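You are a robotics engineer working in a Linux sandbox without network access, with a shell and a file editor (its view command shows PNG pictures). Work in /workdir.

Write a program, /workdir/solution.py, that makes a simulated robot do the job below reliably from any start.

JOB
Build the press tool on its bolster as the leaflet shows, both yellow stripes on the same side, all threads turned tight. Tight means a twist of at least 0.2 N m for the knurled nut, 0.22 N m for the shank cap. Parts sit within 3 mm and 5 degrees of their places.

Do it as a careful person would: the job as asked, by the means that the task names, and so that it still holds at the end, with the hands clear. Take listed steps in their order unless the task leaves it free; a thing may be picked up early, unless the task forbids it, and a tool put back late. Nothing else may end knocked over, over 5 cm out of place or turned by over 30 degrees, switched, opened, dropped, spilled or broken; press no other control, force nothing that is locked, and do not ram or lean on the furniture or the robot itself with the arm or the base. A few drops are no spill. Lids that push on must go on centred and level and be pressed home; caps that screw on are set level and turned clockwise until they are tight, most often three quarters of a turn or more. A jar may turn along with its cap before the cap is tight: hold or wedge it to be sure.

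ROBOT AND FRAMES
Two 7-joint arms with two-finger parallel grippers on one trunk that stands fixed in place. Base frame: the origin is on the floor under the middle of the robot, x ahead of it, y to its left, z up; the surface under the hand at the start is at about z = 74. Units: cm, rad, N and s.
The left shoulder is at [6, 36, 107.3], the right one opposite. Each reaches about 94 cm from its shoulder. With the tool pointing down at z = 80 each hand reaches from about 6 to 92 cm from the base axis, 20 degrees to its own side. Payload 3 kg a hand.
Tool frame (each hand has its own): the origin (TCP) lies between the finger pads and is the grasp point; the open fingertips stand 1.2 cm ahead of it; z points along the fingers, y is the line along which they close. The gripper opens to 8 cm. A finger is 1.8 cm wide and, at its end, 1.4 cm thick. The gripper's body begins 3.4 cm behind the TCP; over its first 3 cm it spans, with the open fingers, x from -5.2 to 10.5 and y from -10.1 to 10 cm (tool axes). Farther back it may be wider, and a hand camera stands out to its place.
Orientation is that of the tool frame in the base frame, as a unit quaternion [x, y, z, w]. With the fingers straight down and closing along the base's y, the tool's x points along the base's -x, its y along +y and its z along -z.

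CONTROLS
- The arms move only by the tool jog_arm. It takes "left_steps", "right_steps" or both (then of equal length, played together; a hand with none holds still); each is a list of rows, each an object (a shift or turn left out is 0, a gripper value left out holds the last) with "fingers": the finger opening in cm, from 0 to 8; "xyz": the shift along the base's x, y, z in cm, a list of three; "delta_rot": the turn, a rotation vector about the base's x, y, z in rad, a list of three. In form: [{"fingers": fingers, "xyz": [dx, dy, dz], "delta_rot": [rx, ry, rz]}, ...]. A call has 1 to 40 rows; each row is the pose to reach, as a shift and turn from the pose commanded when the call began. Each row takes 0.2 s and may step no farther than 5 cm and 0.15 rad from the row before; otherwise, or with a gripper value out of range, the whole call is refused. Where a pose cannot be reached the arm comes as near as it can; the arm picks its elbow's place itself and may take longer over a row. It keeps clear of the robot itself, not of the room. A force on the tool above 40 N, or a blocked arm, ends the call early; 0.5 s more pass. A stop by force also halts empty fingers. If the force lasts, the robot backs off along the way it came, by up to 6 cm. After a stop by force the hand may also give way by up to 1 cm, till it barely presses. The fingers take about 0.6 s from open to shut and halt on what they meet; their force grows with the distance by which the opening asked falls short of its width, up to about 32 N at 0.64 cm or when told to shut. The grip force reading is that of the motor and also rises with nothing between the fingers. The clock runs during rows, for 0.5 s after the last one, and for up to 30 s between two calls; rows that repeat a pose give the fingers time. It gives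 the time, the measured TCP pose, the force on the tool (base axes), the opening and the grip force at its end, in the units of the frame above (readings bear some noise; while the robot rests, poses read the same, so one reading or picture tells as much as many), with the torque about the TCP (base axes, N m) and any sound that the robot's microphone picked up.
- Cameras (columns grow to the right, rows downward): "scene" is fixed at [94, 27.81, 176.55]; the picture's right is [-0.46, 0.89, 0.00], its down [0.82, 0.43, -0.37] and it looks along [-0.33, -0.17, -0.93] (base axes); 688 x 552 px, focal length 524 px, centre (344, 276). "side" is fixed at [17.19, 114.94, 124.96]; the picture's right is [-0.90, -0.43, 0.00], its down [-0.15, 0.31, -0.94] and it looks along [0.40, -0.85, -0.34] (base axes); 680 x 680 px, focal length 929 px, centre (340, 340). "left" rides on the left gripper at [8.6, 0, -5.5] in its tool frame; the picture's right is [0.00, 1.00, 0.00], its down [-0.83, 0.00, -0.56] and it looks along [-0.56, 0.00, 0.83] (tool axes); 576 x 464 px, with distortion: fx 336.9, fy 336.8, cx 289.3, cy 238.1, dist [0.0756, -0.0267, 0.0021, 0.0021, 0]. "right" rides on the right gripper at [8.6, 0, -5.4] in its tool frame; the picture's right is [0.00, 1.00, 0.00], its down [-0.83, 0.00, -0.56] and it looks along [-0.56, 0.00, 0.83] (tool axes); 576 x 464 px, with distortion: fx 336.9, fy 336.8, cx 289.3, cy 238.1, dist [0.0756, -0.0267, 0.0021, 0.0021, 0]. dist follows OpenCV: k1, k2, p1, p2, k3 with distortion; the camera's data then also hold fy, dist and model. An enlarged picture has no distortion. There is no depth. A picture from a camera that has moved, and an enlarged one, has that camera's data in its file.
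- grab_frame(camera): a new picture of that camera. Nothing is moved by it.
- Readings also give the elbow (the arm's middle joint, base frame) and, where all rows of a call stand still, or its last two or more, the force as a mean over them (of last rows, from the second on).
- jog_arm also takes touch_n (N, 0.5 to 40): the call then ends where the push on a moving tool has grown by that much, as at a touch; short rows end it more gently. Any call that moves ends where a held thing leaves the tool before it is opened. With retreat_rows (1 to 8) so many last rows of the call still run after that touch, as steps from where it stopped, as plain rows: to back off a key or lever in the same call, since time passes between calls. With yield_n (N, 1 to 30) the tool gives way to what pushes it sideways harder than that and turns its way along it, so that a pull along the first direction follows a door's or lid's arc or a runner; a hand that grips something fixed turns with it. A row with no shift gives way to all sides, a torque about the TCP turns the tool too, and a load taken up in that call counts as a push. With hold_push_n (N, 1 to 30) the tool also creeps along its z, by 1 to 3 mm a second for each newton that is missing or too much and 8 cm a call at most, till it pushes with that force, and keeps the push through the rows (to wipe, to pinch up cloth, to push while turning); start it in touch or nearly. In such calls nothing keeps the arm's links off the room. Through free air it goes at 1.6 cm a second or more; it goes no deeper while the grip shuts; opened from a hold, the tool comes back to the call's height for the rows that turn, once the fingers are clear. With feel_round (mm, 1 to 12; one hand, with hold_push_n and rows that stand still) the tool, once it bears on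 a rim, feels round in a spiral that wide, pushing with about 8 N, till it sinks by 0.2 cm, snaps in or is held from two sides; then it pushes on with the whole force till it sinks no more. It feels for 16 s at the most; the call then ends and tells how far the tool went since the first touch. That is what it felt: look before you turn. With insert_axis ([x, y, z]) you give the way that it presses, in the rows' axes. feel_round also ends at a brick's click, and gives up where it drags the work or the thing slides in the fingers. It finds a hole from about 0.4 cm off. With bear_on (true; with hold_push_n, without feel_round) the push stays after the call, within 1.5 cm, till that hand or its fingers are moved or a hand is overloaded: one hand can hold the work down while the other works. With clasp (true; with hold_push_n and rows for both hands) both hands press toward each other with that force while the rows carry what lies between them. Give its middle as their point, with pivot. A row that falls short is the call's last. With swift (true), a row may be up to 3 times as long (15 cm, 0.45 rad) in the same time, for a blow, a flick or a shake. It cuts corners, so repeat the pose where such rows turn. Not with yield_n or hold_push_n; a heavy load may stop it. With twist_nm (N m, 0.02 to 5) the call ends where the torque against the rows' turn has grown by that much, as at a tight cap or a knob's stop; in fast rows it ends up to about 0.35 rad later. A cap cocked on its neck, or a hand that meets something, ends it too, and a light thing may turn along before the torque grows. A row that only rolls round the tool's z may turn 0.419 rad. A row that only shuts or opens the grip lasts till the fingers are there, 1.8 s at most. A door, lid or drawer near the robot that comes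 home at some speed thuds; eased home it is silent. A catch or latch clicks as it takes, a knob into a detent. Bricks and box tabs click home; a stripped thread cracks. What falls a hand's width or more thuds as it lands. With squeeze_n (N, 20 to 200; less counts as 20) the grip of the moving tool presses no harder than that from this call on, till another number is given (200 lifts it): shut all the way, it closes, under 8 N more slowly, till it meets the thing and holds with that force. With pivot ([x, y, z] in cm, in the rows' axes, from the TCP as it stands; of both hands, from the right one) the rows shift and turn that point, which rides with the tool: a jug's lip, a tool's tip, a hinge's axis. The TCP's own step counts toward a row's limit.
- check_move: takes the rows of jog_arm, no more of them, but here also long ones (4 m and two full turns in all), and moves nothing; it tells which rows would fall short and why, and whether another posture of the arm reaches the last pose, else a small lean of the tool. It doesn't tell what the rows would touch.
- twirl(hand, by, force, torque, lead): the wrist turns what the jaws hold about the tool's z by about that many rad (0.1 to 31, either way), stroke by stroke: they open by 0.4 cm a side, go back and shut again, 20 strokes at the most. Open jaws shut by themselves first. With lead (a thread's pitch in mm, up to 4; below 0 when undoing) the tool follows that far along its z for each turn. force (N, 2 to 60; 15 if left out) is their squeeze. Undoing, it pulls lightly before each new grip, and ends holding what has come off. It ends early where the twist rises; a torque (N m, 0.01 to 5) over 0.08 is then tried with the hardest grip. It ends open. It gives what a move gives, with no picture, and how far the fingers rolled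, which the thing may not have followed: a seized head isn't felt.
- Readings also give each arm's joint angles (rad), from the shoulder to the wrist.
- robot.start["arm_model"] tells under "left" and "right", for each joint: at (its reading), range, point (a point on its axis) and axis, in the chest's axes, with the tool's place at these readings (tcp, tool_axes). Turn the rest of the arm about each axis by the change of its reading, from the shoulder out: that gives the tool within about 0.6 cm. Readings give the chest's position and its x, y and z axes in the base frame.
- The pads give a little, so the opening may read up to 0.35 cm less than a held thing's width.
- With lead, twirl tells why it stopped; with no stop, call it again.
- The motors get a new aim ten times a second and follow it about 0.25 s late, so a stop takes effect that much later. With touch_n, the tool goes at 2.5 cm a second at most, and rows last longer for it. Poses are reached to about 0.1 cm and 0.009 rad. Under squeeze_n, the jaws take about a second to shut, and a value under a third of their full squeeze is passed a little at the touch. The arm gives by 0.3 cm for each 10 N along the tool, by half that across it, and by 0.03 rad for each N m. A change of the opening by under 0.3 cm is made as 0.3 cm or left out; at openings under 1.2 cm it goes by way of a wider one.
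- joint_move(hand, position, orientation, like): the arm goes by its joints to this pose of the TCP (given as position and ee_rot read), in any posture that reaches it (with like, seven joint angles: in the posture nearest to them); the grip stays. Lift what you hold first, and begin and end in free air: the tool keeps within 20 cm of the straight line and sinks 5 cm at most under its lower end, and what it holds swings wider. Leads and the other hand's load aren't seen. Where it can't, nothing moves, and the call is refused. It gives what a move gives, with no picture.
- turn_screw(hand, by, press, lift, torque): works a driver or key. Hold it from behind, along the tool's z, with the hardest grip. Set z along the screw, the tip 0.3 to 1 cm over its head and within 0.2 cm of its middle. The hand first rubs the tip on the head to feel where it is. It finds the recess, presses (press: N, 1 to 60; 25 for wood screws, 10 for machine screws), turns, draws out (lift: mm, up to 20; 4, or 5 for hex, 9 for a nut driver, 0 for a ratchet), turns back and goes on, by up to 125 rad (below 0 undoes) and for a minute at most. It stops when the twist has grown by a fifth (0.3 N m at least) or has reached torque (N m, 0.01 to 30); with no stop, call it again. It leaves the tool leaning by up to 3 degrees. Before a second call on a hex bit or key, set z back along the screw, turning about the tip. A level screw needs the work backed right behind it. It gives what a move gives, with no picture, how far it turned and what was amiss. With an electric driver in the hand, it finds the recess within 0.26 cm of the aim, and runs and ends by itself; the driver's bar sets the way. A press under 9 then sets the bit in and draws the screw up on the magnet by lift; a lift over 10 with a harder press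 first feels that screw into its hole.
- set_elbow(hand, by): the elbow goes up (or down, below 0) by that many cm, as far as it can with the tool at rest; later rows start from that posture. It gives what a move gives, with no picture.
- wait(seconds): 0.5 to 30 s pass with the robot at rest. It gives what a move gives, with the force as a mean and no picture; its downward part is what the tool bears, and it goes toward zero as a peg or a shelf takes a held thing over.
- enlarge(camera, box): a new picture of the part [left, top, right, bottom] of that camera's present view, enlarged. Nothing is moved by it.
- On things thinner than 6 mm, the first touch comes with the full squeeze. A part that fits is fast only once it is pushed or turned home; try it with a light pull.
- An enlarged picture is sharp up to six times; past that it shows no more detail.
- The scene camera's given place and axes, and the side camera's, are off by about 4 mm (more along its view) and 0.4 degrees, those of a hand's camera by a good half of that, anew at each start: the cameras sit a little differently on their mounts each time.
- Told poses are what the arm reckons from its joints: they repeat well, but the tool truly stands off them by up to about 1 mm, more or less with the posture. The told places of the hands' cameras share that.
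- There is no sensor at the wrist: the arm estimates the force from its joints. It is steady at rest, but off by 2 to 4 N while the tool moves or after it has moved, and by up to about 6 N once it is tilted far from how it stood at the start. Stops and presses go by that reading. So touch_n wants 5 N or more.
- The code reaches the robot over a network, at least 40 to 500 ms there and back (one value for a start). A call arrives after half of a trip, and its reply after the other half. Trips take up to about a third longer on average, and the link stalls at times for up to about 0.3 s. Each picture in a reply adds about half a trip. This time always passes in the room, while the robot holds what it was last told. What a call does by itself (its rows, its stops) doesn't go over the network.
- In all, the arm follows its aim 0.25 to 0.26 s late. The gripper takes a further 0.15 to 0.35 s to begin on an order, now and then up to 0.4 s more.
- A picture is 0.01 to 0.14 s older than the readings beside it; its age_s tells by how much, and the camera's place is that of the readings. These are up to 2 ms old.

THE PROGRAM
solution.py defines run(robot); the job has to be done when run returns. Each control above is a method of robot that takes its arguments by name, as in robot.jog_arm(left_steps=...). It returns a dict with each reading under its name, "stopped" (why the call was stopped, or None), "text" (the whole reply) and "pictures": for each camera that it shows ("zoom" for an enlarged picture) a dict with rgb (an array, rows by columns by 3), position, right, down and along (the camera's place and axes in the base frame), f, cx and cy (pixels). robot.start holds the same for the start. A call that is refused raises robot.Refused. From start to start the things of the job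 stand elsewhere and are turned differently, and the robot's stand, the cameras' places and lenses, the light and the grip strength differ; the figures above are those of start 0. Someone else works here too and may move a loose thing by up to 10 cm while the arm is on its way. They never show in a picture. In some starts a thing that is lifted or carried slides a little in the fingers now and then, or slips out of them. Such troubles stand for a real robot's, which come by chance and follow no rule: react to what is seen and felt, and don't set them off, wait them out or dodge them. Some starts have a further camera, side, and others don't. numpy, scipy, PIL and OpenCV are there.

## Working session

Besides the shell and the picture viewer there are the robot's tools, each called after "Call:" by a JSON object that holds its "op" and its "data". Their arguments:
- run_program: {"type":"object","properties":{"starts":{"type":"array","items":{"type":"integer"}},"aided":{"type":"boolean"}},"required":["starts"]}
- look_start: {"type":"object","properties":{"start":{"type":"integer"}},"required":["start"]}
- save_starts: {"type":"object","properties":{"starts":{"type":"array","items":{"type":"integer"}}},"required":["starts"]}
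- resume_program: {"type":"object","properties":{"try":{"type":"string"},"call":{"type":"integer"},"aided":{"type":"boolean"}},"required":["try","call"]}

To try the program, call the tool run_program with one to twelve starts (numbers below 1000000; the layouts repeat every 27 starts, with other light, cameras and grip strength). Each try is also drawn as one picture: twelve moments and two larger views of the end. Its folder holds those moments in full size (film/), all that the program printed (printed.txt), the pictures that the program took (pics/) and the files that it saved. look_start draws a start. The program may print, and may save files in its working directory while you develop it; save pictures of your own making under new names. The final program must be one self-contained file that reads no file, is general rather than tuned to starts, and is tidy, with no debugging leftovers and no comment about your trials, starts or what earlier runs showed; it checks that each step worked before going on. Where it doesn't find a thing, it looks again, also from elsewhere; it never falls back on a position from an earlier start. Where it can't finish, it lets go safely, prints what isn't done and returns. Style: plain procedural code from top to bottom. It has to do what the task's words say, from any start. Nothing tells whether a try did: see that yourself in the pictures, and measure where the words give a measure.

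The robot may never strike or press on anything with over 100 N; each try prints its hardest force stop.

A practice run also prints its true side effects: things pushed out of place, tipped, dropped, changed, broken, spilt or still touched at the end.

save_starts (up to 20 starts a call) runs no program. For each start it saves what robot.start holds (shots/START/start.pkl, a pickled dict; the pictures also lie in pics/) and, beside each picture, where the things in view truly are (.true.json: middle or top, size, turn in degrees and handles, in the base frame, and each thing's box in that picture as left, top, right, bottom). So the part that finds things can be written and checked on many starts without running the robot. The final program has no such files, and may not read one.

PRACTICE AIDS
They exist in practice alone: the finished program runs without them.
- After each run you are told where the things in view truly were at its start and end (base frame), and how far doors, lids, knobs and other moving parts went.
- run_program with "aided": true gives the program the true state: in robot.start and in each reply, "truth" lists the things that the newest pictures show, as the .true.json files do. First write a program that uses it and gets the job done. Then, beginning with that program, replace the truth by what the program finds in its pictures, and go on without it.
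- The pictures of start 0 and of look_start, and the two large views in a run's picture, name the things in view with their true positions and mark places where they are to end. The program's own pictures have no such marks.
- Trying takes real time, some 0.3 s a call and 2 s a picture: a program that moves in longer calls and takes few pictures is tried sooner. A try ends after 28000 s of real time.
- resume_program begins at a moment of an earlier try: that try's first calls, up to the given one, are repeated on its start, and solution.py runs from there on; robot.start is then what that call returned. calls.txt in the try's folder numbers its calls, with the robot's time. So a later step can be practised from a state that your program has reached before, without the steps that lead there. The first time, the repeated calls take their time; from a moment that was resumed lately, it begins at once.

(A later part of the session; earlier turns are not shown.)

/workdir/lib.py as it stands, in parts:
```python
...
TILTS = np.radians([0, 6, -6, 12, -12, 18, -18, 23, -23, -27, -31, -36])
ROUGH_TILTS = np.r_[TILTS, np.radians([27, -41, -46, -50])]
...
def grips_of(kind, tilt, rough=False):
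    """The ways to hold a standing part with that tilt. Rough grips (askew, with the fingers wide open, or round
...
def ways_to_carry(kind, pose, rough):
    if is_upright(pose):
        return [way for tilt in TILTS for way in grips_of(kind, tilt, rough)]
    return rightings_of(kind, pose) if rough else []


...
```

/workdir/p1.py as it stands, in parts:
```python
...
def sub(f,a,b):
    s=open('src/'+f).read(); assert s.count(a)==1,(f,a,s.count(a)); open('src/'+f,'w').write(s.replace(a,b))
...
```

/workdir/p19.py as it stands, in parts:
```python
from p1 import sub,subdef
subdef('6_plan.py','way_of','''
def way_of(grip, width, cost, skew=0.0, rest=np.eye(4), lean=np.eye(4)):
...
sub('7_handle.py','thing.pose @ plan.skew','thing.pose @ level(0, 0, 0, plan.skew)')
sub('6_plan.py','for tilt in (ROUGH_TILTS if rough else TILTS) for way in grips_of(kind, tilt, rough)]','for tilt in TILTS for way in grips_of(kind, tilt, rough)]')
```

```bash
cd /workdir && for s in 24 26; do sed -n '/== survey/,$p' runs/054_start$s/log.txt | grep -v "line up" | cut -c1-210; echo; done
```

```text
== survey 21 things, height 74.05
[2] sight punch plate [81.01  0.6  74.   83.83] d [ 0.31  0.08 -0.05  0.    0.   -0.41] q 0.88 rt 153
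== take punch plate right tilt 18 cost 9.0 
[3] sight punch plate [80.89  0.59 73.98 83.77] d [-0.11 -0.01 -0.03  0.    0.   -0.06] q 0.87 rt 157
gripped punch plate 0.08 r t 132.9 p [80.89, 0.63, 77.11] F [-0.1, -1.5, -0.8] Tz -0.07 w 4.29 32.8 | 
[4] held punch plate [ 54.18 -34.    76.4   40.2 ] d [ 0.02  0.01  0.03 -0.02 -0.34 -0.04] q 0.85 rt 171
down r t 150.1 p [54.08, -34.03, 77.27] F [-0.4, 0.9, -5.3] Tz -0.09 w 4.29 32.8 | 
   push [ 54.08 -34.03  77.27] [-0.2  0.7  0.1] short 0.08
   push [ 54.08 -34.04  77.12] [0.1 1.1 6. ] short -0.07
[5] sight guide [  71.15   62.83   74.01 -169.26] d [ 0.16  0.63 -0.04  0.    0.    0.08] q 0.93 rt 189
idle l t 168.8 p [71.69, 60.28, 80.27] F [-0.9, -1.1, 1.0] Tz -0.08 w 0.0 25.8 | 
touch 0.02 l t 171.6 p [71.88, 60.86, 76.28] F [-0.8, -1.7, 0.7] Tz 0.03 w 0.0 26.0 | stopped in row 9 (left hand): TOUCH
dragged l t 174.0 p [67.85, 60.73, 76.22] F [1.0, -2.1, 4.3] Tz -0.05 w 0.0 26.1 | 
[6] sight guide [  68.6    62.85   74.02 -174.87] d [-0.55  0.03  0.01  0.    0.   -5.61] q 0.94 rt 196
[7] sight guide [ 63.12  27.99  74.02 -55.88] d [ 0.04  0.19 -0.03  0.    0.   -0.07] q 0.86 rt 203
idle l t 187.3 p [64.64, 28.96, 80.32] F [-0.4, 0.8, 0.9] Tz -0.04 w 0.0 23.0 | 
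touch -0.32 l t 189.7 p [64.82, 29.08, 75.99] F [-0.4, -0.3, 0.9] Tz 0.06 w 0.0 22.5 | 
dragged l t 192.1 p [64.78, 25.05, 75.79] F [-1.0, 0.7, 0.9] Tz 0.15 w 0.0 22.9 | 
[8] sight guide [ 60.16  24.28  73.82 -66.07] d [ -2.95  -1.71  -0.2    0.     0.   -10.19] q 0.09 rt 209
[9] sight stripper [ 73.19 -16.71  73.98 157.25] d [ 0.08 -0.06 -0.07  0.    0.   -0.25] q 0.93 rt 221
idle r t 214.3 p [72.19, -18.06, 80.45] F [-1.6, -1.0, 0.2] Tz -0.05 w 0.0 25.9 | 
touch -0.02 r t 217.0 p [72.27, -18.12, 76.38] F [-0.1, 0.0, 1.1] Tz -0.03 w 0.0 25.5 | stopped in row 9 (right hand): TOUCH
dragged r t 219.4 p [72.3, -22.15, 76.4] F [1.1, 1.8, 3.2] Tz -0.16 w 0.0 25.2 | 
[10] sight stripper [ 73.19 -19.51  74.   158.99] d [ 0.   -0.8   0.02  0.    0.    1.73] q 0.95 rt 232
[11] sight punch plate [ 53.94 -34.02  74.01  40.13] d [-0.06 -0.02 -0.04  0.   -0.    0.13] q 0.88 rt 237
idle r t 231.5 p [57.89, -30.17, 81.06] F [-0.7, -0.5, -0.3] Tz -0.07 w 0.0 25.9 | 
touch 0.02 r t 234.3 p [57.83, -30.17, 77.04] F [-1.0, -0.5, -0.9] Tz -0.01 w 0.0 25.9 | stopped in row 9 (right hand): TOUCH
dragged r t 236.7 p [61.83, -30.18, 77.02] F [-3.5, -1.8, 4.4] Tz -0.1 w 0.0 25.9 | 
[12] sight punch plate [ 55.95 -33.57  74.02  36.21] d [ 0.01  0.45  0.02 -0.    0.   -3.92] q 0.87 rt 245

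== survey 21 things, height 74.01
[2] sight punch plate [ 86.67  -8.19  74.04 -97.8 ] d [0.06 0.11 0.02 0.   0.   0.18] q 0.85 rt 164
== take punch plate right tilt 23 cost 10.6 
[3] sight punch plate [ 86.64  -8.19  74.03 -98.03] d [-0.03  0.   -0.    0.    0.   -0.23] q 0.85 rt 169
gripped punch plate 0.05 r t 156.2 p [86.67, -8.23, 77.21] F [-0.4, 1.0, 1.1] Tz 0.11 w 4.26 40.7 | 
[4] held punch plate [  54.03  -39.95   76.27 -120.02] d [ 0.    0.   -0.04 -0.2  -0.06  0.26] q 0.83 rt 183
down r t 170.3 p [53.93, -39.99, 77.23] F [-0.9, -0.9, -2.8] Tz 0.28 w 4.26 40.6 | 
   push [ 53.93 -39.99  77.23] [-0.5 -0.8 -0.5] short 0.02
[5] sight guide [ 69.55  39.81  74.01 -82.5 ] d [-0.1   0.08 -0.    0.    0.    0.06] q 0.81 rt 197
idle l t 187.8 p [72.02, 39.96, 80.21] F [-0.5, 0.2, 0.0] Tz 0.11 w 0.0 20.2 | 
touch 0.02 l t 190.9 p [71.98, 40.04, 76.28] F [0.5, 0.3, 0.1] Tz -0.08 w 0.0 19.7 | stopped in row 9 (left hand): TOUCH
dragged l t 193.5 p [67.94, 40.08, 76.26] F [2.1, 0.1, 4.7] Tz -0.07 w 0.0 19.7 | 
[6] sight guide [ 66.67  39.88  74.03 -81.68] d [-0.88  0.07  0.01  0.    0.    0.82] q 0.84 rt 206
[7] sight guide [ 58.7   38.5   74.01 172.37] d [-0.11 -0.05 -0.    0.    0.    0.17] q 0.88 rt 212
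idle l t 208.1 p [58.55, 36.53, 80.26] F [0.9, 0.9, 0.7] Tz -0.03 w 0.0 29.5 | 
touch 0.02 l t 210.9 p [58.43, 36.49, 76.32] F [-0.2, -0.2, 2.5] Tz -0.12 w 0.0 29.1 | stopped in row 9 (left hand): TOUCH
dragged l t 213.6 p [58.42, 32.53, 76.2] F [-0.3, 0.8, -0.5] Tz 0.08 w 0.0 29.5 | 
[8] sight guide [ 58.7   38.41  74.   172.33] d [ 0.    1.9  -0.01  0.    0.   -0.04] q 0.78 rt 219
[9] sight stripper [74.64 -7.92 74.06 90.96] d [0.06 0.07 0.05 0.   0.   0.13] q 0.89 rt 231
idle r t 236.3 p [72.47, -7.62, 80.39] F [1.1, 0.2, -0.6] Tz 0.09 w 0.0 31.6 | 
touch -0.01 r t 239.3 p [72.78, -7.44, 76.47] F [-0.5, 0.6, 0.6] Tz 0.12 w 0.0 31.7 | stopped in row 9 (right hand): TOUCH
dragged r t 241.9 p [72.71, -11.52, 76.45] F [-0.8, 2.0, 4.1] Tz 0.12 w 0.0 31.7 | 
[10] sight stripper [74.62 -8.5  74.05 93.9 ] d [-0.02  1.42 -0.02  0.    0.    2.95] q 0.88 rt 241
[11] sight punch plate [  53.98  -40.06   74.07 -119.25] d [-0.02 -0.06  0.05  0.   -0.    0.75] q 0.84 rt 247
idle r t 256.5 p [50.88, -44.49, 80.98] F [1.8, 1.3, 0.5] Tz 0.28 w 0.0 29.6 | 
touch -0.05 r t 259.2 p [50.84, -44.69, 77.03] F [-0.8, 0.6, 2.1] Tz 0.02 w 0.99 0.1 | stops so far: 1, the hardest at 40 N stopped in row 9 (right hand): the force on the tool passed its limit at 40 N (the rea
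dragged r t 261.9 p [54.8, -44.72, 76.95] F [-1.1, 0.9, 4.3] Tz 0.1 w 0.0 0.8 | stops so far: 1, the hardest at 40 N
[12] sight punch plate [  54.25  -40.18   74.08 -117.42] d [-1.73 -0.12  0.02  0.   -0.    1.83] q 0.85 rt 255
```

```bash
cd /workdir && python3 - <<'E'
from p1 import sub
sub('6_plan.py','for tilt in TILTS for way in grips_of(kind, tilt, rough)]','for tilt in (ROUGH_TILTS if rough else TILTS) for way in grips_of(kind, tilt, rough)]')
E
python3 build.py debug; diff <(cat src_bak5/*.py) <(cat src/*.py) | grep '^>' | cut -c1-130; cp lib.py dev.py t_plan.py syn/; cd syn; (OMP_NUM_THREADS=1 nohup nice -n 19 python3 t_plan.py $(seq 1120 1189) $(seq 1240 1299) > ../syn_e.txt 2>&1 &)
```

```text
>     """The places where the scene shows edges that it did not show at first, apart from the arms and known things."""
>     for hand in HANDS:
>         joints = np.vstack([reading(hand, "elbow"), carry(tool_pose(hand), [(0, 0, -WRIST_BEHIND), (0, 0, -6)])])
>         thickness = int(30 * pixels_per_cm(now, joints[1]))
>         cv2.polylines(now.free, [project(now, joints).astype(np.int32)], False, 0, thickness)
>     new[:, :int((BENCH_EDGE - BENCH_FROM[0]) / 0.1)] = 0
>             for row, column in peaks(new, 6 * new.any(), int(20 * size))]
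> ROUGH_TILTS = np.r_[TILTS, np.radians([27, -41, -46, -50])]
>     """The ways to hold a standing part with that tilt. Rough grips (askew, with the fingers wide open, or round
>     the punch plate's boss) only do for setting it down elsewhere."""
>     ways = [(height, yaw, width, 0, 0) for yaw, width in widths.items()]
>         ways += [(height, yaw, width / np.cos(skew) + 2 * PAD_HALF * np.tan(abs(skew)), skew, 18 * abs(skew))
>         ways += [(height, np.pi / 2 * side, 7.6, 0, 3) for side in SIDES if kind in ("die plate", "stripper")]
>         ways += [(height + 1.56, yaw, 4.4, 0, 5) for yaw in YAWS[::3] if kind == "punch plate"]
>     return [way_of(hand_pose((0, 0, z), yaw, tilt), width, cost + 12 * abs(tilt), skew)
>             for z, yaw, width, skew, cost in ways]
>         for yaw, tilt in grid([0, np.pi], ROUGH_TILTS):
>         return [way for tilt in (ROUGH_TILTS if rough else TILTS) for way in grips_of(kind, tilt, rough)]
> def can_hold(kind, pose, rough, things):
>     """Whether any hand has the reach and the room to hold a part at this pose."""
>     return any(best_turn(hand, kind, pose @ level(0, 0, 0, way.skew), way.grip, way.width, things)[0] < np.inf
>                for way in ways_to_carry(kind, pose, rough) for hand in HANDS)
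> 
> 
>     if not can_hold(kind, goal, False, things) or not can_hold(kind, start, True, things):
>     """A thing to set down elsewhere, with the plan for it: one of the parts, or what blocks it or its goal."""
>         ends = np.array([part.pose[:2, 3], goal[:2, 3]])
>                       key=lambda thing: norm(thing.pose[:2, 3] - ends, axis=1).min() - HEIGHT[thing.kind])[:7]
>     while steps and len(troubles) < 18 and troubles.count(len(steps)) < 6:
```

Call:
{"op": "run_program", "data": {"starts": [51,53,48,50,38,189,197,52,49,47,42,43]}}

```text
start 51: the program ran to its end; ended at 1505 s after 866 calls; force stops 0; side effects: none; picture: runs/055_start51/film.png
truly, at the start (base frame, cm): die set bolster middle [63.9, 3.2, 77.5], turned -177.0 degrees; guide pillar middle [77.9, 50.8, 80.5], turned -94.0 degrees; dowel pin middle [77.3, 42.1, 77.1], turned -94.0 degrees; strip guide middle [63.1, 28.1, 74.4], turned -56.0 degrees; urethane spring middle [64.9, -18.6, 76.5], turned 43.0 degrees; guide pillar middle [77.6, 46.4, 80.5], turned -94.0 degrees; dowel pin middle [77.0, 38.5, 77.1], turned -94.0 degrees; strip guide middle [71.1, 62.9, 74.4], turned -169.0 degrees; urethane spring middle [49.5, 0.9, 76.5], turned -126.0 degrees; die plate middle [54.2, 47.5, 74.7], turned -172.0 degrees; stripper plate middle [73.2, -16.7, 74.5], turned 158.0 degrees; punch plate middle [80.8, 0.6, 75.4], turned 84.0 degrees; small die button middle [70.4, 53.8, 74.7], turned -155.0 degrees; thin punch middle [76.8, 34.9, 78.7], turned -94.0 degrees; large die button middle [61.0, 13.5, 74.7], turned 51.0 degrees; thick punch middle [76.5, 30.9, 78.7], turned -94.0 degrees
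truly, at the end (base frame, cm): die set bolster middle [63.9, 3.3, 77.5], turned -177.0 degrees; guide pillar middle [57.1, 3.0, 80.5], turned -139.0 degrees; dowel pin middle [66.5, 5.0, 77.1], turned -106.0 degrees; strip guide middle [66.6, 3.5, 78.2], turned -177.0 degrees; urethane spring middle [70.7, 3.6, 80.3], turned 57.0 degrees; guide pillar middle [70.7, 3.6, 80.5], turned -104.0 degrees; dowel pin middle [61.1, 4.7, 77.1], turned -127.0 degrees; strip guide middle [61.2, 3.1, 78.2], turned -177.0 degrees; urethane spring middle [57.1, 3.0, 80.3], turned -114.0 degrees; die plate middle [63.9, 3.3, 77.1], turned -177.0 degrees; stripper plate middle [63.9, 3.3, 79.1], turned -177.0 degrees; punch plate middle [63.9, 3.3, 84.2], turned -178.0 degrees; small die button middle [63.8, 4.5, 77.1], turned -122.0 degrees; thin punch middle [63.8, 4.5, 82.7], turned -141.0 degrees; large die button middle [64.0, 2.4, 77.1], turned 124.0 degrees; thick punch middle [63.9, 2.4, 82.7], turned -117.0 degrees
Trouble at the die plate: stopped in row 6 (left hand): the held thing left the tool; the commanded pose is now the measured one
Trouble at the nut: stopped in row 6 (left hand): the held thing left the tool; the commanded pose is now the measured one
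Trouble at the punch plate: stopped in row 4 (right hand): the held thing left the tool; the commanded pose is now the measured one
Trouble at the thin punch: stopped in row 5 (left hand): the held thing left the tool; the commanded pose is now the measured one
The press tool is built.

start 53: the program ran to its end; ended at 1455 s after 868 calls; force stops 0; side effects: none; picture: runs/055_start53/film.png
truly, at the start (base frame, cm): die set bolster middle [69.4, 6.0, 77.5], turned -1.0 degrees; guide pillar middle [82.9, 45.4, 80.5], turned -87.0 degrees; dowel pin middle [83.3, 36.6, 77.1], turned -87.0 degrees; strip guide middle [58.7, 38.5, 74.4], turned 172.0 degrees; urethane spring middle [56.4, -13.8, 76.5], turned 78.0 degrees; guide pillar middle [83.1, 40.9, 80.5], turned -87.0 degrees; dowel pin middle [83.5, 33.0, 77.1], turned -87.0 degrees; strip guide middle [69.6, 39.8, 74.4], turned -82.0 degrees; urethane spring middle [59.3, -20.7, 76.5], turned -114.0 degrees; die plate middle [66.9, 19.7, 74.7], turned 157.0 degrees; stripper plate middle [74.6, -7.9, 74.5], turned 91.0 degrees; punch plate middle [86.7, -8.2, 75.4], turned -98.0 degrees; small die button middle [62.8, 29.7, 74.7], turned 2.0 degrees; thin punch middle [83.7, 29.4, 78.7], turned -87.0 degrees; large die button middle [57.8, 27.9, 74.7], turned -137.0 degrees; thick punch middle [83.9, 25.4, 78.7], turned -87.0 degrees
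truly, at the end (base frame, cm): die set bolster middle [69.4, 6.0, 77.5], turned -1.0 degrees; guide pillar middle [76.2, 5.9, 80.5], turned -121.0 degrees; dowel pin middle [72.1, 4.4, 77.1], turned -71.0 degrees; strip guide middle [72.1, 6.0, 78.2], turned -1.0 degrees; urethane spring middle [62.6, 6.2, 80.3], turned 98.0 degrees; guide pillar middle [62.6, 6.2, 80.5], turned -132.0 degrees; dowel pin middle [66.7, 4.4, 77.1], turned 130.0 degrees; strip guide middle [66.7, 6.1, 78.2], turned -1.0 degrees; urethane spring middle [76.2, 5.9, 80.3], turned -97.0 degrees; die plate middle [69.4, 6.0, 77.1], turned -1.0 degrees; stripper plate middle [69.4, 6.0, 79.1], turned -1.0 degrees; punch plate middle [69.4, 6.0, 84.2], turned -2.0 degrees; small die button middle [69.3, 4.8, 77.1], turned 51.0 degrees; thin punch middle [69.4, 4.8, 82.7], turned -126.0 degrees; large die button middle [69.4, 6.9, 77.1], turned -88.0 degrees; thick punch middle [69.4, 6.9, 82.7], turned -103.0 degrees
Trouble at the guide: stopped in row 6 (left hand): the held thing left the tool; the commanded pose is now the measured one
Trouble at the pillar: stopped in row 6 (left hand): the held thing left the tool; the commanded pose is now the measured one
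Trouble at the spring: stopped in row 6 (left hand): the held thing left the tool; the commanded pose is now the measured one
The press tool is built.

start 48: the program ran to its end; ended at 1294 s after 745 calls; force stops 0; side effects: none; picture: runs/055_start48/film.png
truly, at the start (base frame, cm): die set bolster middle [75.7, 14.5, 77.5], turned -76.0 degrees; guide pillar middle [74.5, 49.2, 80.5], turned -79.0 degrees; dowel pin middle [76.1, 40.5, 77.1], turned -79.0 degrees; strip guide middle [60.2, 44.7, 74.4], turned -145.0 degrees; urethane spring middle [63.9, -1.5, 76.5], turned -176.0 degrees; guide pillar middle [75.3, 44.8, 80.5], turned -79.0 degrees; dowel pin middle [76.7, 37.0, 77.1], turned -79.0 degrees; strip guide middle [88.5, 38.0, 74.4], turned 49.0 degrees; urethane spring middle [53.4, -19.0, 76.5], turned 61.0 degrees; die plate middle [57.2, 25.6, 74.7], turned -97.0 degrees; stripper plate middle [53.7, 11.7, 74.5], turned 8.0 degrees; punch plate middle [74.1, -11.2, 75.4], turned -70.0 degrees; small die button middle [62.8, 12.9, 74.7], turned -139.0 degrees; thin punch middle [77.4, 33.5, 78.7], turned -79.0 degrees; large die button middle [85.5, 47.7, 74.7], turned 3.0 degrees; thick punch middle [78.1, 29.5, 78.7], turned -79.0 degrees
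truly, at the end (base frame, cm): die set bolster middle [75.7, 14.4, 77.5], turned -76.0 degrees; guide pillar middle [77.3, 7.8, 80.5], turned -111.0 degrees; dowel pin middle [73.5, 16.7, 77.1], turned 55.0 degrees; strip guide middle [75.1, 17.1, 78.2], turned -76.0 degrees; urethane spring middle [74.2, 21.0, 80.3], turned -152.0 degrees; guide pillar middle [74.2, 21.0, 80.5], turned -97.0 degrees; dowel pin middle [74.8, 11.4, 77.1], turned -146.0 degrees; strip guide middle [76.4, 11.9, 78.2], turned -76.0 degrees; urethane spring middle [77.3, 7.8, 80.3], turned 84.0 degrees; die plate middle [75.7, 14.4, 77.1], turned -76.0 degrees; stripper plate middle [75.8, 14.5, 79.1], turned -76.0 degrees; punch plate middle [75.7, 14.4, 84.2], turned -77.0 degrees; small die button middle [74.5, 14.2, 77.1], turned -166.0 degrees; thin punch middle [74.6, 14.2, 82.7], turned -17.0 degrees; large die button middle [76.6, 14.7, 77.1], turned 77.0 degrees; thick punch middle [76.6, 14.6, 82.7], turned -99.0 degrees
The press tool is built.

start 50: the program ran to its end; ended at 1711 s after 860 calls; force stops 0; side effects: none; picture: runs/055_start50/film.png
truly, at the start (base frame, cm): die set bolster middle [75.9, 5.2, 77.5], turned -93.0 degrees; guide pillar middle [71.6, 38.6, 80.5], turned -90.0 degrees; dowel pin middle [71.6, 29.8, 77.1], turned -90.0 degrees; strip guide middle [90.6, 43.8, 74.4], turned -118.0 degrees; urethane spring middle [63.8, -5.9, 76.5], turned -125.0 degrees; guide pillar middle [71.6, 34.1, 80.5], turned -90.0 degrees; dowel pin middle [71.6, 26.2, 77.1], turned -90.0 degrees; strip guide middle [57.9, 14.9, 74.4], turned 123.0 degrees; urethane spring middle [73.3, -7.9, 76.5], turned 66.0 degrees; die plate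 middle [61.5, 4.2, 74.7], turned 51.0 degrees; stripper plate middle [57.4, -13.1, 74.5], turned 166.0 degrees; punch plate middle [81.3, -29.6, 75.4], turned 94.0 degrees; small die button middle [54.6, 20.9, 74.7], turned -160.0 degrees; thin punch middle [71.6, 22.6, 78.7], turned -90.0 degrees; large die button middle [50.9, 12.0, 74.7], turned -37.0 degrees; thick punch middle [71.6, 18.6, 78.7], turned -90.0 degrees
truly, at the end (base frame, cm): die set bolster middle [76.0, 5.2, 77.5], turned -93.0 degrees; guide pillar middle [75.5, -1.6, 80.5], turned -123.0 degrees; dowel pin middle [74.2, 2.6, 77.1], turned 19.0 degrees; strip guide middle [75.8, 2.5, 78.2], turned -93.0 degrees; urethane spring middle [76.4, 12.0, 80.3], turned -111.0 degrees; guide pillar middle [76.4, 12.0, 80.5], turned -101.0 degrees; dowel pin middle [74.5, 8.0, 77.1], turned -162.0 degrees; strip guide middle [76.1, 7.9, 78.2], turned -93.0 degrees; urethane spring middle [75.5, -1.6, 80.3], turned 104.0 degrees; die plate middle [76.0, 5.2, 77.1], turned -93.0 degrees; stripper plate middle [76.0, 5.2, 79.1], turned -93.0 degrees; punch plate middle [75.9, 5.2, 84.2], turned -94.0 degrees; small die button middle [74.8, 5.2, 77.1], turned 167.0 degrees; thin punch middle [74.7, 5.3, 82.7], turned -33.0 degrees; large die button middle [76.9, 5.1, 77.1], turned -60.0 degrees; thick punch middle [76.8, 5.1, 82.7], turned -107.0 degrees
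Trouble at the die plate: stopped in row 6 (left hand): the held thing left the tool; the commanded pose is now the measured one
Trouble at the nut: stopped in row 6 (right hand): the held thing left the tool; the commanded pose is now the measured one
Trouble at the pillar: stopped in row 6 (left hand): the held thing left the tool; the commanded pose is now the measured one
The press tool is built.

start 38: the program ran to its end; ended at 1452 s after 908 calls; force stops 0; side effects: none; picture: runs/055_start38/film.png
truly, at the start (base frame, cm): die set bolster middle [74.6, -9.7, 77.5], turned -117.0 degrees; guide pillar middle [80.0, 25.8, 80.5], turned -86.0 degrees; dowel pin middle [80.6, 17.0, 77.1], turned -86.0 degrees; strip guide middle [76.3, 32.6, 74.4], turned -27.0 degrees; urethane spring middle [56.4, -5.9, 76.5], turned -63.0 degrees; guide pillar middle [80.3, 21.3, 80.5], turned -86.0 degrees; dowel pin middle [80.9, 13.4, 77.1], turned -86.0 degrees; strip guide middle [57.6, 8.8, 74.4], turned 64.0 degrees; urethane spring middle [60.3, -19.2, 76.5], turned -121.0 degrees; die plate middle [65.4, 26.4, 74.7], turned -142.0 degrees; stripper plate middle [87.6, -6.8, 74.5], turned -83.0 degrees; punch plate middle [88.8, -30.1, 75.4], turned 1.0 degrees; small die button middle [65.1, 15.8, 74.7], turned 160.0 degrees; thin punch middle [81.1, 9.8, 78.7], turned -86.0 degrees; large die button middle [64.1, 43.0, 74.7], turned 15.0 degrees; thick punch middle [81.4, 5.8, 78.7], turned -86.0 degrees
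truly, at the end (base frame, cm): die set bolster middle [74.5, -9.7, 77.5], turned -117.0 degrees; guide pillar middle [71.3, -15.7, 80.5], turned -65.0 degrees; dowel pin middle [71.9, -11.4, 77.1], turned -160.0 degrees; strip guide middle [73.3, -12.1, 78.2], turned -118.0 degrees; urethane spring middle [71.3, -15.7, 80.3], turned -84.0 degrees; guide pillar middle [77.7, -3.7, 80.5], turned -64.0 degrees; dowel pin middle [74.4, -6.6, 77.1], turned -58.0 degrees; strip guide middle [75.8, -7.3, 78.2], turned -117.0 degrees; urethane spring middle [77.8, -3.7, 80.3], turned -108.0 degrees; die plate middle [74.5, -9.7, 77.1], turned -117.0 degrees; stripper plate middle [74.5, -9.7, 79.1], turned -117.0 degrees; punch plate middle [74.5, -9.7, 84.2], turned -119.0 degrees; small die button middle [73.4, -9.2, 77.1], turned 133.0 degrees; thin punch middle [73.5, -9.1, 82.7], turned -48.0 degrees; large die button middle [75.3, -10.1, 77.1], turned -34.0 degrees; thick punch middle [75.3, -10.2, 82.7], turned -69.0 degrees
Trouble at the large button: the large button is not where it was
The press tool is built.

start 189: the program ran to its end; ended at 1388 s after 793 calls; force stops 0; side effects: none; picture: runs/055_start189/film.png
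truly, at the start (base frame, cm): die set bolster middle [70.3, 4.3, 77.5], turned -100.0 degrees; guide pillar middle [84.1, 39.9, 80.5], turned -105.0 degrees; dowel pin middle [81.8, 31.4, 77.1], turned -105.0 degrees; strip guide middle [59.2, 17.1, 74.4], turned -11.0 degrees; urethane spring middle [65.8, -33.4, 76.5], turned -115.0 degrees; guide pillar middle [82.9, 35.6, 80.5], turned -105.0 degrees; dowel pin middle [80.9, 27.9, 77.1], turned -105.0 degrees; strip guide middle [92.1, 34.4, 74.4], turned 4.0 degrees; urethane spring middle [65.3, -25.6, 76.5], turned -47.0 degrees; die plate middle [65.8, 29.1, 74.7], turned 111.0 degrees; stripper plate middle [63.8, -13.6, 74.5], turned 100.0 degrees; punch plate middle [80.2, -15.3, 75.4], turned 32.0 degrees; small die button middle [69.5, 42.0, 74.7], turned -115.0 degrees; thin punch middle [80.0, 24.4, 78.7], turned -105.0 degrees; large die button middle [56.1, 9.2, 74.7], turned -163.0 degrees; thick punch middle [79.0, 20.6, 78.7], turned -105.0 degrees
truly, at the end (base frame, cm): die set bolster middle [70.3, 4.3, 77.5], turned -100.0 degrees; guide pillar middle [69.0, -2.3, 80.5], turned -137.0 degrees; dowel pin middle [68.2, 2.0, 77.1], turned 10.0 degrees; strip guide middle [70.7, 7.0, 78.2], turned -100.0 degrees; urethane spring middle [71.6, 11.0, 80.3], turned -126.0 degrees; guide pillar middle [71.6, 11.0, 80.5], turned -118.0 degrees; dowel pin middle [69.2, 7.3, 77.1], turned -150.0 degrees; strip guide middle [69.8, 1.7, 78.2], turned -100.0 degrees; urethane spring middle [69.0, -2.4, 80.3], turned -28.0 degrees; die plate middle [70.2, 4.3, 77.1], turned -100.0 degrees; stripper plate middle [70.2, 4.3, 79.1], turned -100.0 degrees; punch plate middle [70.3, 4.3, 84.2], turned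 -102.0 degrees; small die button middle [69.0, 4.6, 77.1], turned -175.0 degrees; thin punch middle [69.1, 4.5, 82.7], turned -65.0 degrees; large die button middle [71.1, 4.2, 77.1], turned -154.0 degrees; thick punch middle [71.1, 4.1, 82.7], turned -112.0 degrees
The press tool is built.

start 197: the program ran to its end; ended at 1386 s after 784 calls; force stops 0; side effects: none; picture: runs/055_start197/film.png
truly, at the start (base frame, cm): die set bolster middle [71.2, -3.3, 77.5], turned -60.0 degrees; guide pillar middle [79.8, 32.7, 80.5], turned -97.0 degrees; dowel pin middle [78.8, 23.9, 77.1], turned -97.0 degrees; strip guide middle [91.8, 25.6, 74.4], turned 133.0 degrees; urethane spring middle [48.7, -15.7, 76.5], turned 75.0 degrees; guide pillar middle [79.3, 28.2, 80.5], turned -97.0 degrees; dowel pin middle [78.3, 20.4, 77.1], turned -97.0 degrees; strip guide middle [57.6, 22.2, 74.4], turned -50.0 degrees; urethane spring middle [63.3, -18.6, 76.5], turned -165.0 degrees; die plate middle [67.4, 15.9, 74.7], turned -82.0 degrees; stripper plate middle [68.2, -49.3, 74.5], turned 171.0 degrees; punch plate middle [78.7, -35.8, 75.4], turned -91.0 degrees; small die button middle [84.0, 2.5, 74.7], turned 85.0 degrees; thin punch middle [77.9, 16.8, 78.7], turned -97.0 degrees; large die button middle [52.9, 27.6, 74.7], turned -90.0 degrees; thick punch middle [77.4, 12.8, 78.7], turned -97.0 degrees
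truly, at the end (base frame, cm): die set bolster middle [71.2, -3.4, 77.5], turned -60.0 degrees; guide pillar middle [67.7, 2.5, 80.5], turned -118.0 degrees; dowel pin middle [68.4, -1.9, 77.1], turned -171.0 degrees; strip guide middle [72.5, -5.7, 78.2], turned -58.0 degrees; urethane spring middle [67.7, 2.5, 80.3], turned 86.0 degrees; guide pillar middle [74.5, -9.3, 80.5], turned -134.0 degrees; dowel pin middle [71.1, -6.5, 77.1], turned 51.0 degrees; strip guide middle [69.8, -1.1, 78.2], turned -62.0 degrees; urethane spring middle [74.5, -9.3, 80.3], turned -157.0 degrees; die plate middle [71.1, -3.4, 77.1], turned -60.0 degrees; stripper plate middle [71.1, -3.4, 79.1], turned -60.0 degrees; punch plate middle [71.1, -3.5, 84.2], turned -61.0 degrees; small die button middle [70.1, -4.0, 77.1], turned 46.0 degrees; thin punch middle [70.1, -4.0, 82.7], turned 170.0 degrees; large die button middle [71.9, -3.0, 77.1], turned -89.0 degrees; thick punch middle [71.9, -3.0, 82.7], turned -111.0 degrees
The press tool is built.

start 52: the program ran to its end; ended at 1395 s after 824 calls; force stops 0; side effects: none; picture: runs/055_start52/film.png
truly, at the start (base frame, cm): die set bolster middle [70.7, -0.7, 77.5], turned -96.0 degrees; guide pillar middle [75.6, 35.9, 80.5], turned -80.0 degrees; dowel pin middle [77.1, 27.2, 77.1], turned -80.0 degrees; strip guide middle [51.2, 26.0, 74.4], turned -23.0 degrees; urethane spring middle [56.2, -25.7, 76.5], turned -66.0 degrees; guide pillar middle [76.4, 31.4, 80.5], turned -80.0 degrees; dowel pin middle [77.7, 23.6, 77.1], turned -80.0 degrees; strip guide middle [60.4, 28.1, 74.4], turned -157.0 degrees; urethane spring middle [60.6, -2.4, 76.5], turned -128.0 degrees; die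 plate middle [59.3, 45.9, 74.7], turned 155.0 degrees; stripper plate middle [56.3, 4.7, 74.5], turned -6.0 degrees; punch plate middle [80.4, -29.2, 75.4], turned -177.0 degrees; small die button middle [54.3, 11.6, 74.7], turned -20.0 degrees; thin punch middle [78.3, 20.1, 78.7], turned -80.0 degrees; large die button middle [85.8, 18.3, 74.7], turned 59.0 degrees; thick punch middle [79.0, 16.2, 78.7], turned -80.0 degrees
truly, at the end (base frame, cm): die set bolster middle [70.8, -0.7, 77.5], turned -96.0 degrees; guide pillar middle [69.9, -7.4, 80.5], turned -105.0 degrees; dowel pin middle [69.5, 2.2, 77.1], turned -36.0 degrees; strip guide middle [71.0, 2.0, 78.2], turned -96.0 degrees; urethane spring middle [69.9, -7.4, 80.3], turned -63.0 degrees; guide pillar middle [71.6, 6.1, 80.5], turned -97.0 degrees; dowel pin middle [68.9, -3.2, 77.1], turned 14.0 degrees; strip guide middle [70.5, -3.4, 78.2], turned -96.0 degrees; urethane spring middle [71.6, 6.1, 80.3], turned -115.0 degrees; die plate middle [70.7, -0.7, 77.1], turned -96.0 degrees; stripper plate middle [70.7, -0.7, 79.1], turned -96.0 degrees; punch plate middle [70.8, -0.7, 84.2], turned -98.0 degrees; small die button middle [69.5, -0.5, 77.1], turned -26.0 degrees; thin punch middle [69.6, -0.5, 82.7], turned -23.0 degrees; large die button middle [71.6, -0.8, 77.1], turned 163.0 degrees; thick punch middle [71.6, -0.8, 82.7], turned -91.0 degrees
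Trouble at the guide: stopped in row 3 (left hand): the held thing left the tool; the commanded pose is now the measured one
Trouble at the stripper: stopped in row 6 (left hand): the held thing left the tool; the commanded pose is now the measured one
The press tool is built.

start 49: the program ran to its end; ended at 1425 s after 768 calls; force stops 0; side effects: none; picture: runs/055_start49/film.png
truly, at the start (base frame, cm): die set bolster middle [71.4, -3.8, 77.5], turned 99.0 degrees; guide pillar middle [76.8, 32.2, 80.5], turned -92.0 degrees; dowel pin middle [76.5, 23.4, 77.1], turned -92.0 degrees; strip guide middle [59.8, 20.0, 74.4], turned -101.0 degrees; urethane spring middle [50.7, -41.6, 76.5], turned -23.0 degrees; guide pillar middle [76.7, 27.7, 80.5], turned -92.0 degrees; dowel pin middle [76.4, 19.8, 77.1], turned -92.0 degrees; strip guide middle [56.9, -0.9, 74.4], turned -147.0 degrees; urethane spring middle [49.6, -8.8, 76.5], turned -39.0 degrees; die plate middle [56.1, 9.6, 74.7], turned 7.0 degrees; stripper plate middle [60.3, -24.9, 74.5], turned -124.0 degrees; punch plate middle [76.5, -33.5, 75.4], turned 180.0 degrees; small die button middle [59.1, -17.3, 74.7], turned 93.0 degrees; thin punch middle [76.3, 16.2, 78.7], turned -92.0 degrees; large die button middle [55.6, 25.3, 74.7], turned 26.0 degrees; thick punch middle [76.2, 12.2, 78.7], turned -92.0 degrees
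truly, at the end (base frame, cm): die set bolster middle [71.4, -3.9, 77.5], turned 99.0 degrees; guide pillar middle [70.4, 2.9, 80.5], turned -113.0 degrees; dowel pin middle [73.4, -6.3, 77.1], turned -124.0 degrees; strip guide middle [71.8, -6.5, 78.2], turned 99.0 degrees; urethane spring middle [72.4, -10.6, 80.3], turned 4.0 degrees; guide pillar middle [72.4, -10.6, 80.5], turned -69.0 degrees; dowel pin middle [72.5, -1.0, 77.1], turned 30.0 degrees; strip guide middle [70.9, -1.2, 78.2], turned 99.0 degrees; urethane spring middle [70.4, 2.9, 80.3], turned -21.0 degrees; die plate middle [71.4, -3.9, 77.1], turned 99.0 degrees; stripper plate middle [71.4, -3.9, 79.1], turned 99.0 degrees; punch plate middle [71.4, -3.9, 84.2], turned 98.0 degrees; small die button middle [72.5, -3.7, 77.1], turned 132.0 degrees; thin punch middle [72.6, -3.7, 82.7], turned -27.0 degrees; large die button middle [70.4, -4.0, 77.1], turned 5.0 degrees; thick punch middle [70.5, -4.0, 82.7], turned -114.0 degrees
The press tool is built.

start 47: the program ran to its end; ended at 1219 s after 737 calls; force stops 0; side effects: none; picture: runs/055_start47/film.png
truly, at the start (base frame, cm): die set bolster middle [68.0, 16.0, 77.5], turned -137.0 degrees; guide pillar middle [79.6, 49.4, 80.5], turned -92.0 degrees; dowel pin middle [79.4, 40.7, 77.1], turned -92.0 degrees; strip guide middle [49.8, 36.3, 74.4], turned -24.0 degrees; urethane spring middle [60.6, -7.2, 76.5], turned 42.0 degrees; guide pillar middle [79.5, 44.9, 80.5], turned -92.0 degrees; dowel pin middle [79.3, 37.1, 77.1], turned -92.0 degrees; strip guide middle [55.3, 46.5, 74.4], turned 94.0 degrees; urethane spring middle [66.3, -8.1, 76.5], turned -26.0 degrees; die plate middle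 [58.7, 32.9, 74.7], turned -91.0 degrees; stripper plate middle [50.2, 19.4, 74.5], turned 13.0 degrees; punch plate middle [74.9, -7.9, 75.4], turned -83.0 degrees; small die button middle [48.0, 28.2, 74.7], turned -25.0 degrees; thin punch middle [79.2, 33.5, 78.7], turned -92.0 degrees; large die button middle [88.7, 43.6, 74.7], turned -69.0 degrees; thick punch middle [79.1, 29.5, 78.7], turned -92.0 degrees
truly, at the end (base frame, cm): die set bolster middle [68.1, 16.1, 77.5], turned -136.0 degrees; guide pillar middle [63.1, 11.4, 80.5], turned -124.0 degrees; dowel pin middle [68.9, 19.1, 77.1], turned 1.0 degrees; strip guide middle [70.0, 17.9, 78.2], turned -136.0 degrees; urethane spring middle [63.0, 11.4, 80.3], turned 55.0 degrees; guide pillar middle [73.0, 20.7, 80.5], turned -97.0 degrees; dowel pin middle [65.0, 15.4, 77.1], turned 155.0 degrees; strip guide middle [66.1, 14.2, 78.2], turned -136.0 degrees; urethane spring middle [73.1, 20.7, 80.3], turned -13.0 degrees; die plate middle [68.0, 16.0, 77.1], turned -137.0 degrees; stripper plate middle [68.0, 16.0, 79.1], turned -137.0 degrees; punch plate middle [68.0, 16.1, 84.2], turned -138.0 degrees; small die button middle [67.2, 16.9, 77.1], turned -101.0 degrees; thin punch middle [67.2, 16.9, 82.7], turned -85.0 degrees; large die button middle [68.6, 15.4, 77.1], turned 134.0 degrees; thick punch middle [68.6, 15.4, 82.7], turned -98.0 degrees
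Trouble at the die plate: the die plate is not where it was
The press tool is built.

start 42: the program ran to its end; ended at 1226 s after 773 calls; force stops 0; side effects: none; picture: runs/055_start42/film.png
truly, at the start (base frame, cm): die set bolster middle [72.0, 18.5, 77.5], turned 0.0 degrees; guide pillar middle [79.0, 47.3, 80.5], turned -99.0 degrees; dowel pin middle [77.6, 38.6, 77.1], turned -99.0 degrees; strip guide middle [86.1, 50.5, 74.4], turned 9.0 degrees; urethane spring middle [68.1, 6.0, 76.5], turned -13.0 degrees; guide pillar middle [78.3, 42.8, 80.5], turned -99.0 degrees; dowel pin middle [77.0, 35.0, 77.1], turned -99.0 degrees; strip guide middle [62.6, 31.4, 74.4], turned -114.0 degrees; urethane spring middle [79.6, 6.7, 76.5], turned -76.0 degrees; die plate middle [64.1, 60.8, 74.7], turned -37.0 degrees; stripper plate middle [67.7, -0.8, 74.5], turned 2.0 degrees; punch plate middle [79.1, -10.5, 75.4], turned -90.0 degrees; small die button middle [53.2, 49.3, 74.7], turned -17.0 degrees; thin punch middle [76.5, 31.5, 78.7], turned -99.0 degrees; large die button middle [54.9, 43.4, 74.7], turned 123.0 degrees; thick punch middle [75.8, 27.5, 78.7], turned -99.0 degrees
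truly, at the end (base frame, cm): die set bolster middle [72.0, 18.5, 77.5], turned 0.0 degrees; guide pillar middle [78.8, 18.4, 80.5], turned -122.0 degrees; dowel pin middle [69.3, 16.9, 77.1], turned -39.0 degrees; strip guide middle [74.7, 18.5, 78.2], turned 0.0 degrees; urethane spring middle [65.2, 18.6, 80.3], turned -5.0 degrees; guide pillar middle [65.2, 18.6, 80.5], turned -105.0 degrees; dowel pin middle [74.7, 16.9, 77.1], turned -111.0 degrees; strip guide middle [69.2, 18.5, 78.2], turned 0.0 degrees; urethane spring middle [78.8, 18.4, 80.3], turned -78.0 degrees; die plate middle [72.0, 18.5, 77.1], turned 0.0 degrees; stripper plate middle [72.0, 18.5, 79.1], turned 0.0 degrees; punch plate middle [72.0, 18.5, 84.2], turned -1.0 degrees; small die button middle [71.9, 17.3, 77.1], turned 13.0 degrees; thin punch middle [71.9, 17.3, 82.7], turned -144.0 degrees; large die button middle [72.0, 19.4, 77.1], turned 163.0 degrees; thick punch middle [72.0, 19.4, 82.7], turned -101.0 degrees
The press tool is built.

start 43: the program ran to its end; ended at 1523 s after 834 calls; force stops 0; side effects: none; picture: runs/055_start43/film.png
truly, at the start (base frame, cm): die set bolster middle [76.1, 0.4, 77.5], turned -173.0 degrees; guide pillar middle [77.2, 39.8, 80.5], turned -95.0 degrees; dowel pin middle [76.4, 31.0, 77.1], turned -95.0 degrees; strip guide middle [87.1, 36.6, 74.4], turned 108.0 degrees; urethane spring middle [58.0, -4.2, 76.5], turned 70.0 degrees; guide pillar middle [76.8, 35.3, 80.5], turned -95.0 degrees; dowel pin middle [76.1, 27.4, 77.1], turned -95.0 degrees; strip guide middle [63.7, 25.8, 74.4], turned -169.0 degrees; urethane spring middle [50.5, -1.1, 76.5], turned -33.0 degrees; die plate middle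 [51.0, 17.5, 74.7], turned -73.0 degrees; stripper plate middle [59.7, 3.8, 74.5], turned -37.0 degrees; punch plate middle [73.0, -17.8, 75.4], turned 50.0 degrees; small die button middle [60.0, 20.2, 74.7], turned 73.0 degrees; thin punch middle [75.8, 23.8, 78.7], turned -95.0 degrees; large die button middle [51.0, 5.3, 74.7], turned 115.0 degrees; thick punch middle [75.5, 19.9, 78.7], turned -95.0 degrees
truly, at the end (base frame, cm): die set bolster middle [76.1, 0.4, 77.5], turned -174.0 degrees; guide pillar middle [69.3, -0.3, 80.5], turned -123.0 degrees; dowel pin middle [73.2, 1.7, 77.1], turned -56.0 degrees; strip guide middle [73.4, 0.1, 78.2], turned -173.0 degrees; urethane spring middle [69.3, -0.3, 80.3], turned 66.0 degrees; guide pillar middle [82.8, 1.1, 80.5], turned -74.0 degrees; dowel pin middle [78.6, 2.3, 77.1], turned -104.0 degrees; strip guide middle [78.8, 0.7, 78.2], turned -174.0 degrees; urethane spring middle [82.8, 1.1, 80.3], turned 23.0 degrees; die plate middle [76.0, 0.4, 77.1], turned -173.0 degrees; stripper plate middle [76.0, 0.4, 79.1], turned -174.0 degrees; punch plate middle [76.1, 0.4, 84.2], turned -175.0 degrees; small die button middle [75.9, 1.6, 77.1], turned 149.0 degrees; thin punch middle [75.9, 1.6, 82.7], turned -119.0 degrees; large die button middle [76.1, -0.5, 77.1], turned 31.0 degrees; thick punch middle [76.1, -0.5, 82.7], turned -85.0 degrees
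Trouble at the small button: the small button is not where it was
The press tool is built.
```

```bash
cd /workdir && rm -rf src_bak6 && cp -r src src_bak6 && ls runs | tail -13 | tr '\n' ' '; cat summ.py | head -30; for s in 51 53 48 50 38 189 197 52 49 47 42 43; do echo -n "$s: "; grep -E "seated (nut|cap)" runs/055_start$s/log.txt | sed -E 's/\[([0-9]+)\] seated ([a-z]+) .* d \[ *([-0-9.]+) +([-0-9.]+) +([-0-9.]+).* q ([0-9.]+).*/n\1 \2 dz \5 q \6;/' | tr '\n' ' '; echo; done; wc -l syn_e.txt; grep FAIL syn_e.txt | sed -E 's/ [a-z ]+:[lr]-?[0-9]+\([0-9]+\),?//g' | cut -c1-200; pgrep -af t_plan | cut -c1-60
```

```text
054_start26 055_start189 055_start197 055_start38 055_start42 055_start43 055_start47 055_start48 055_start49 055_start50 055_start51 055_start52 055_start53 import sys,re
for r in sys.argv[1:]:
    out=[];cur=None
    for l in open(f'runs/{r}/log.txt').read().splitlines():
        if l.startswith('==== step'): cur=[l.split(' t ')[0][10:]+':']; out.append(cur)
        if cur is None: continue
        m=re.match(r'\[(\d+)\] (\w+) ([a-z ]+) \[.*?\] d \[(.*?)\] q (\S+)',l)
        if m:
            d=[float(x) for x in m[4].split()]; q=float(m[5]); w=m[2]
            if w=='seated':
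                if q<.55 or abs(d[2])>.1: cur.append('seen[%s]%.2f/%.2f'%(m[1],d[2],q))
            elif w=='held':
                if q<.55 or max(map(abs,d[:3]))>.25 or max(map(abs,d[3:]))>2: cur.append('held[%s]%.2f(%.2f,%.2f,%.0f°)'%(m[1],q,(d[0]**2+d[1]**2)**.5,d[2],max(map(abs,d[3:]))))
            elif q<.55 or max(map(abs,d[:2]))>.5 or abs(d[2])>.12: cur.append('sight[%s]%s %.2f(%.1f,%.2f)'%(m[1],m[3][:4],q,(d[0]**2+d[1]**2)**.5,d[2]))
        m=re.match(r'== (take|tighten) (.*) (left|right) tilt (\S+)',l)
        if m and (m[4]!='0' or m[1]=='take' and (m[2] not in cur[0] or 'T' in cur)): cur.append('%s %s%s'%(m[1][:4] if m[2] in cur[0] else m[2],m[3][0],m[4]))
        if m and m[1]=='take': cur.append('T')
        m=re.match(r'\s+over the seat (\S+)',l)
        if m and (float(m[1])>.15 or float(m[1])<-.15): cur.append('o'+m[1])
        if 'TROUBLE' in l: cur.append('!!'+l[13:70])
    print('#',r,' | '.join(' '.join(x for x in c if x!='T') for c in out if len([x for x in c if x!='T'])>1))
51: n63 nut dz 0.01 q 0.76; n82 nut dz 0.02 q 0.81; n137 cap dz 0.02 q 0.91; 
53: n63 nut dz 0.01 q 0.79; n70 nut dz -0.01 q 0.82; n137 cap dz 0.08 q 0.85; 
48: n63 nut dz -0.02 q 0.84; n70 nut dz -0.03 q 0.78; n119 cap dz -0.02 q 0.90; 
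50: n66 nut dz -0.03 q 0.81; n73 nut dz -0.05 q 0.81; n125 cap dz 0.05 q 0.88; 
38: n75 nut dz -0.03 q 0.82; n82 nut dz 0.03 q 0.79; n131 cap dz -0.01 q 0.90; 
189: n66 nut dz 0.01 q 0.80; n73 nut dz -0.07 q 0.81; n122 cap dz 0.08 q 0.84; 
197: n69 nut dz -0.1 q 0.79; n76 nut dz -0.06 q 0.77; n125 cap dz -0.01 q 0.89; 
52: n69 nut dz -0.05 q 0.80; n76 nut dz 0.03 q 0.80; n125 cap dz 0.01 q 0.90; 
49: n60 nut dz -0.03 q 0.82; n67 nut dz -0.01 q 0.78; n116 cap dz 0.02 q 0.90; 
47: n63 nut dz -0.01 q 0.81; n70 nut dz -0.02 q 0.78; n119 cap dz -0.01 q 0.86; 
42: n66 nut dz 0.01 q 0.86; n73 nut dz -0.01 q 0.81; n125 cap dz 0.04 q 0.88; 
43: n66 nut dz 0.62 q 0.86; n69 nut dz -0.03 q 0.80; n76 nut dz -0.03 q 0.78; n125 cap dz -0.02 q 0.89; 
130 syn_e.txt
```

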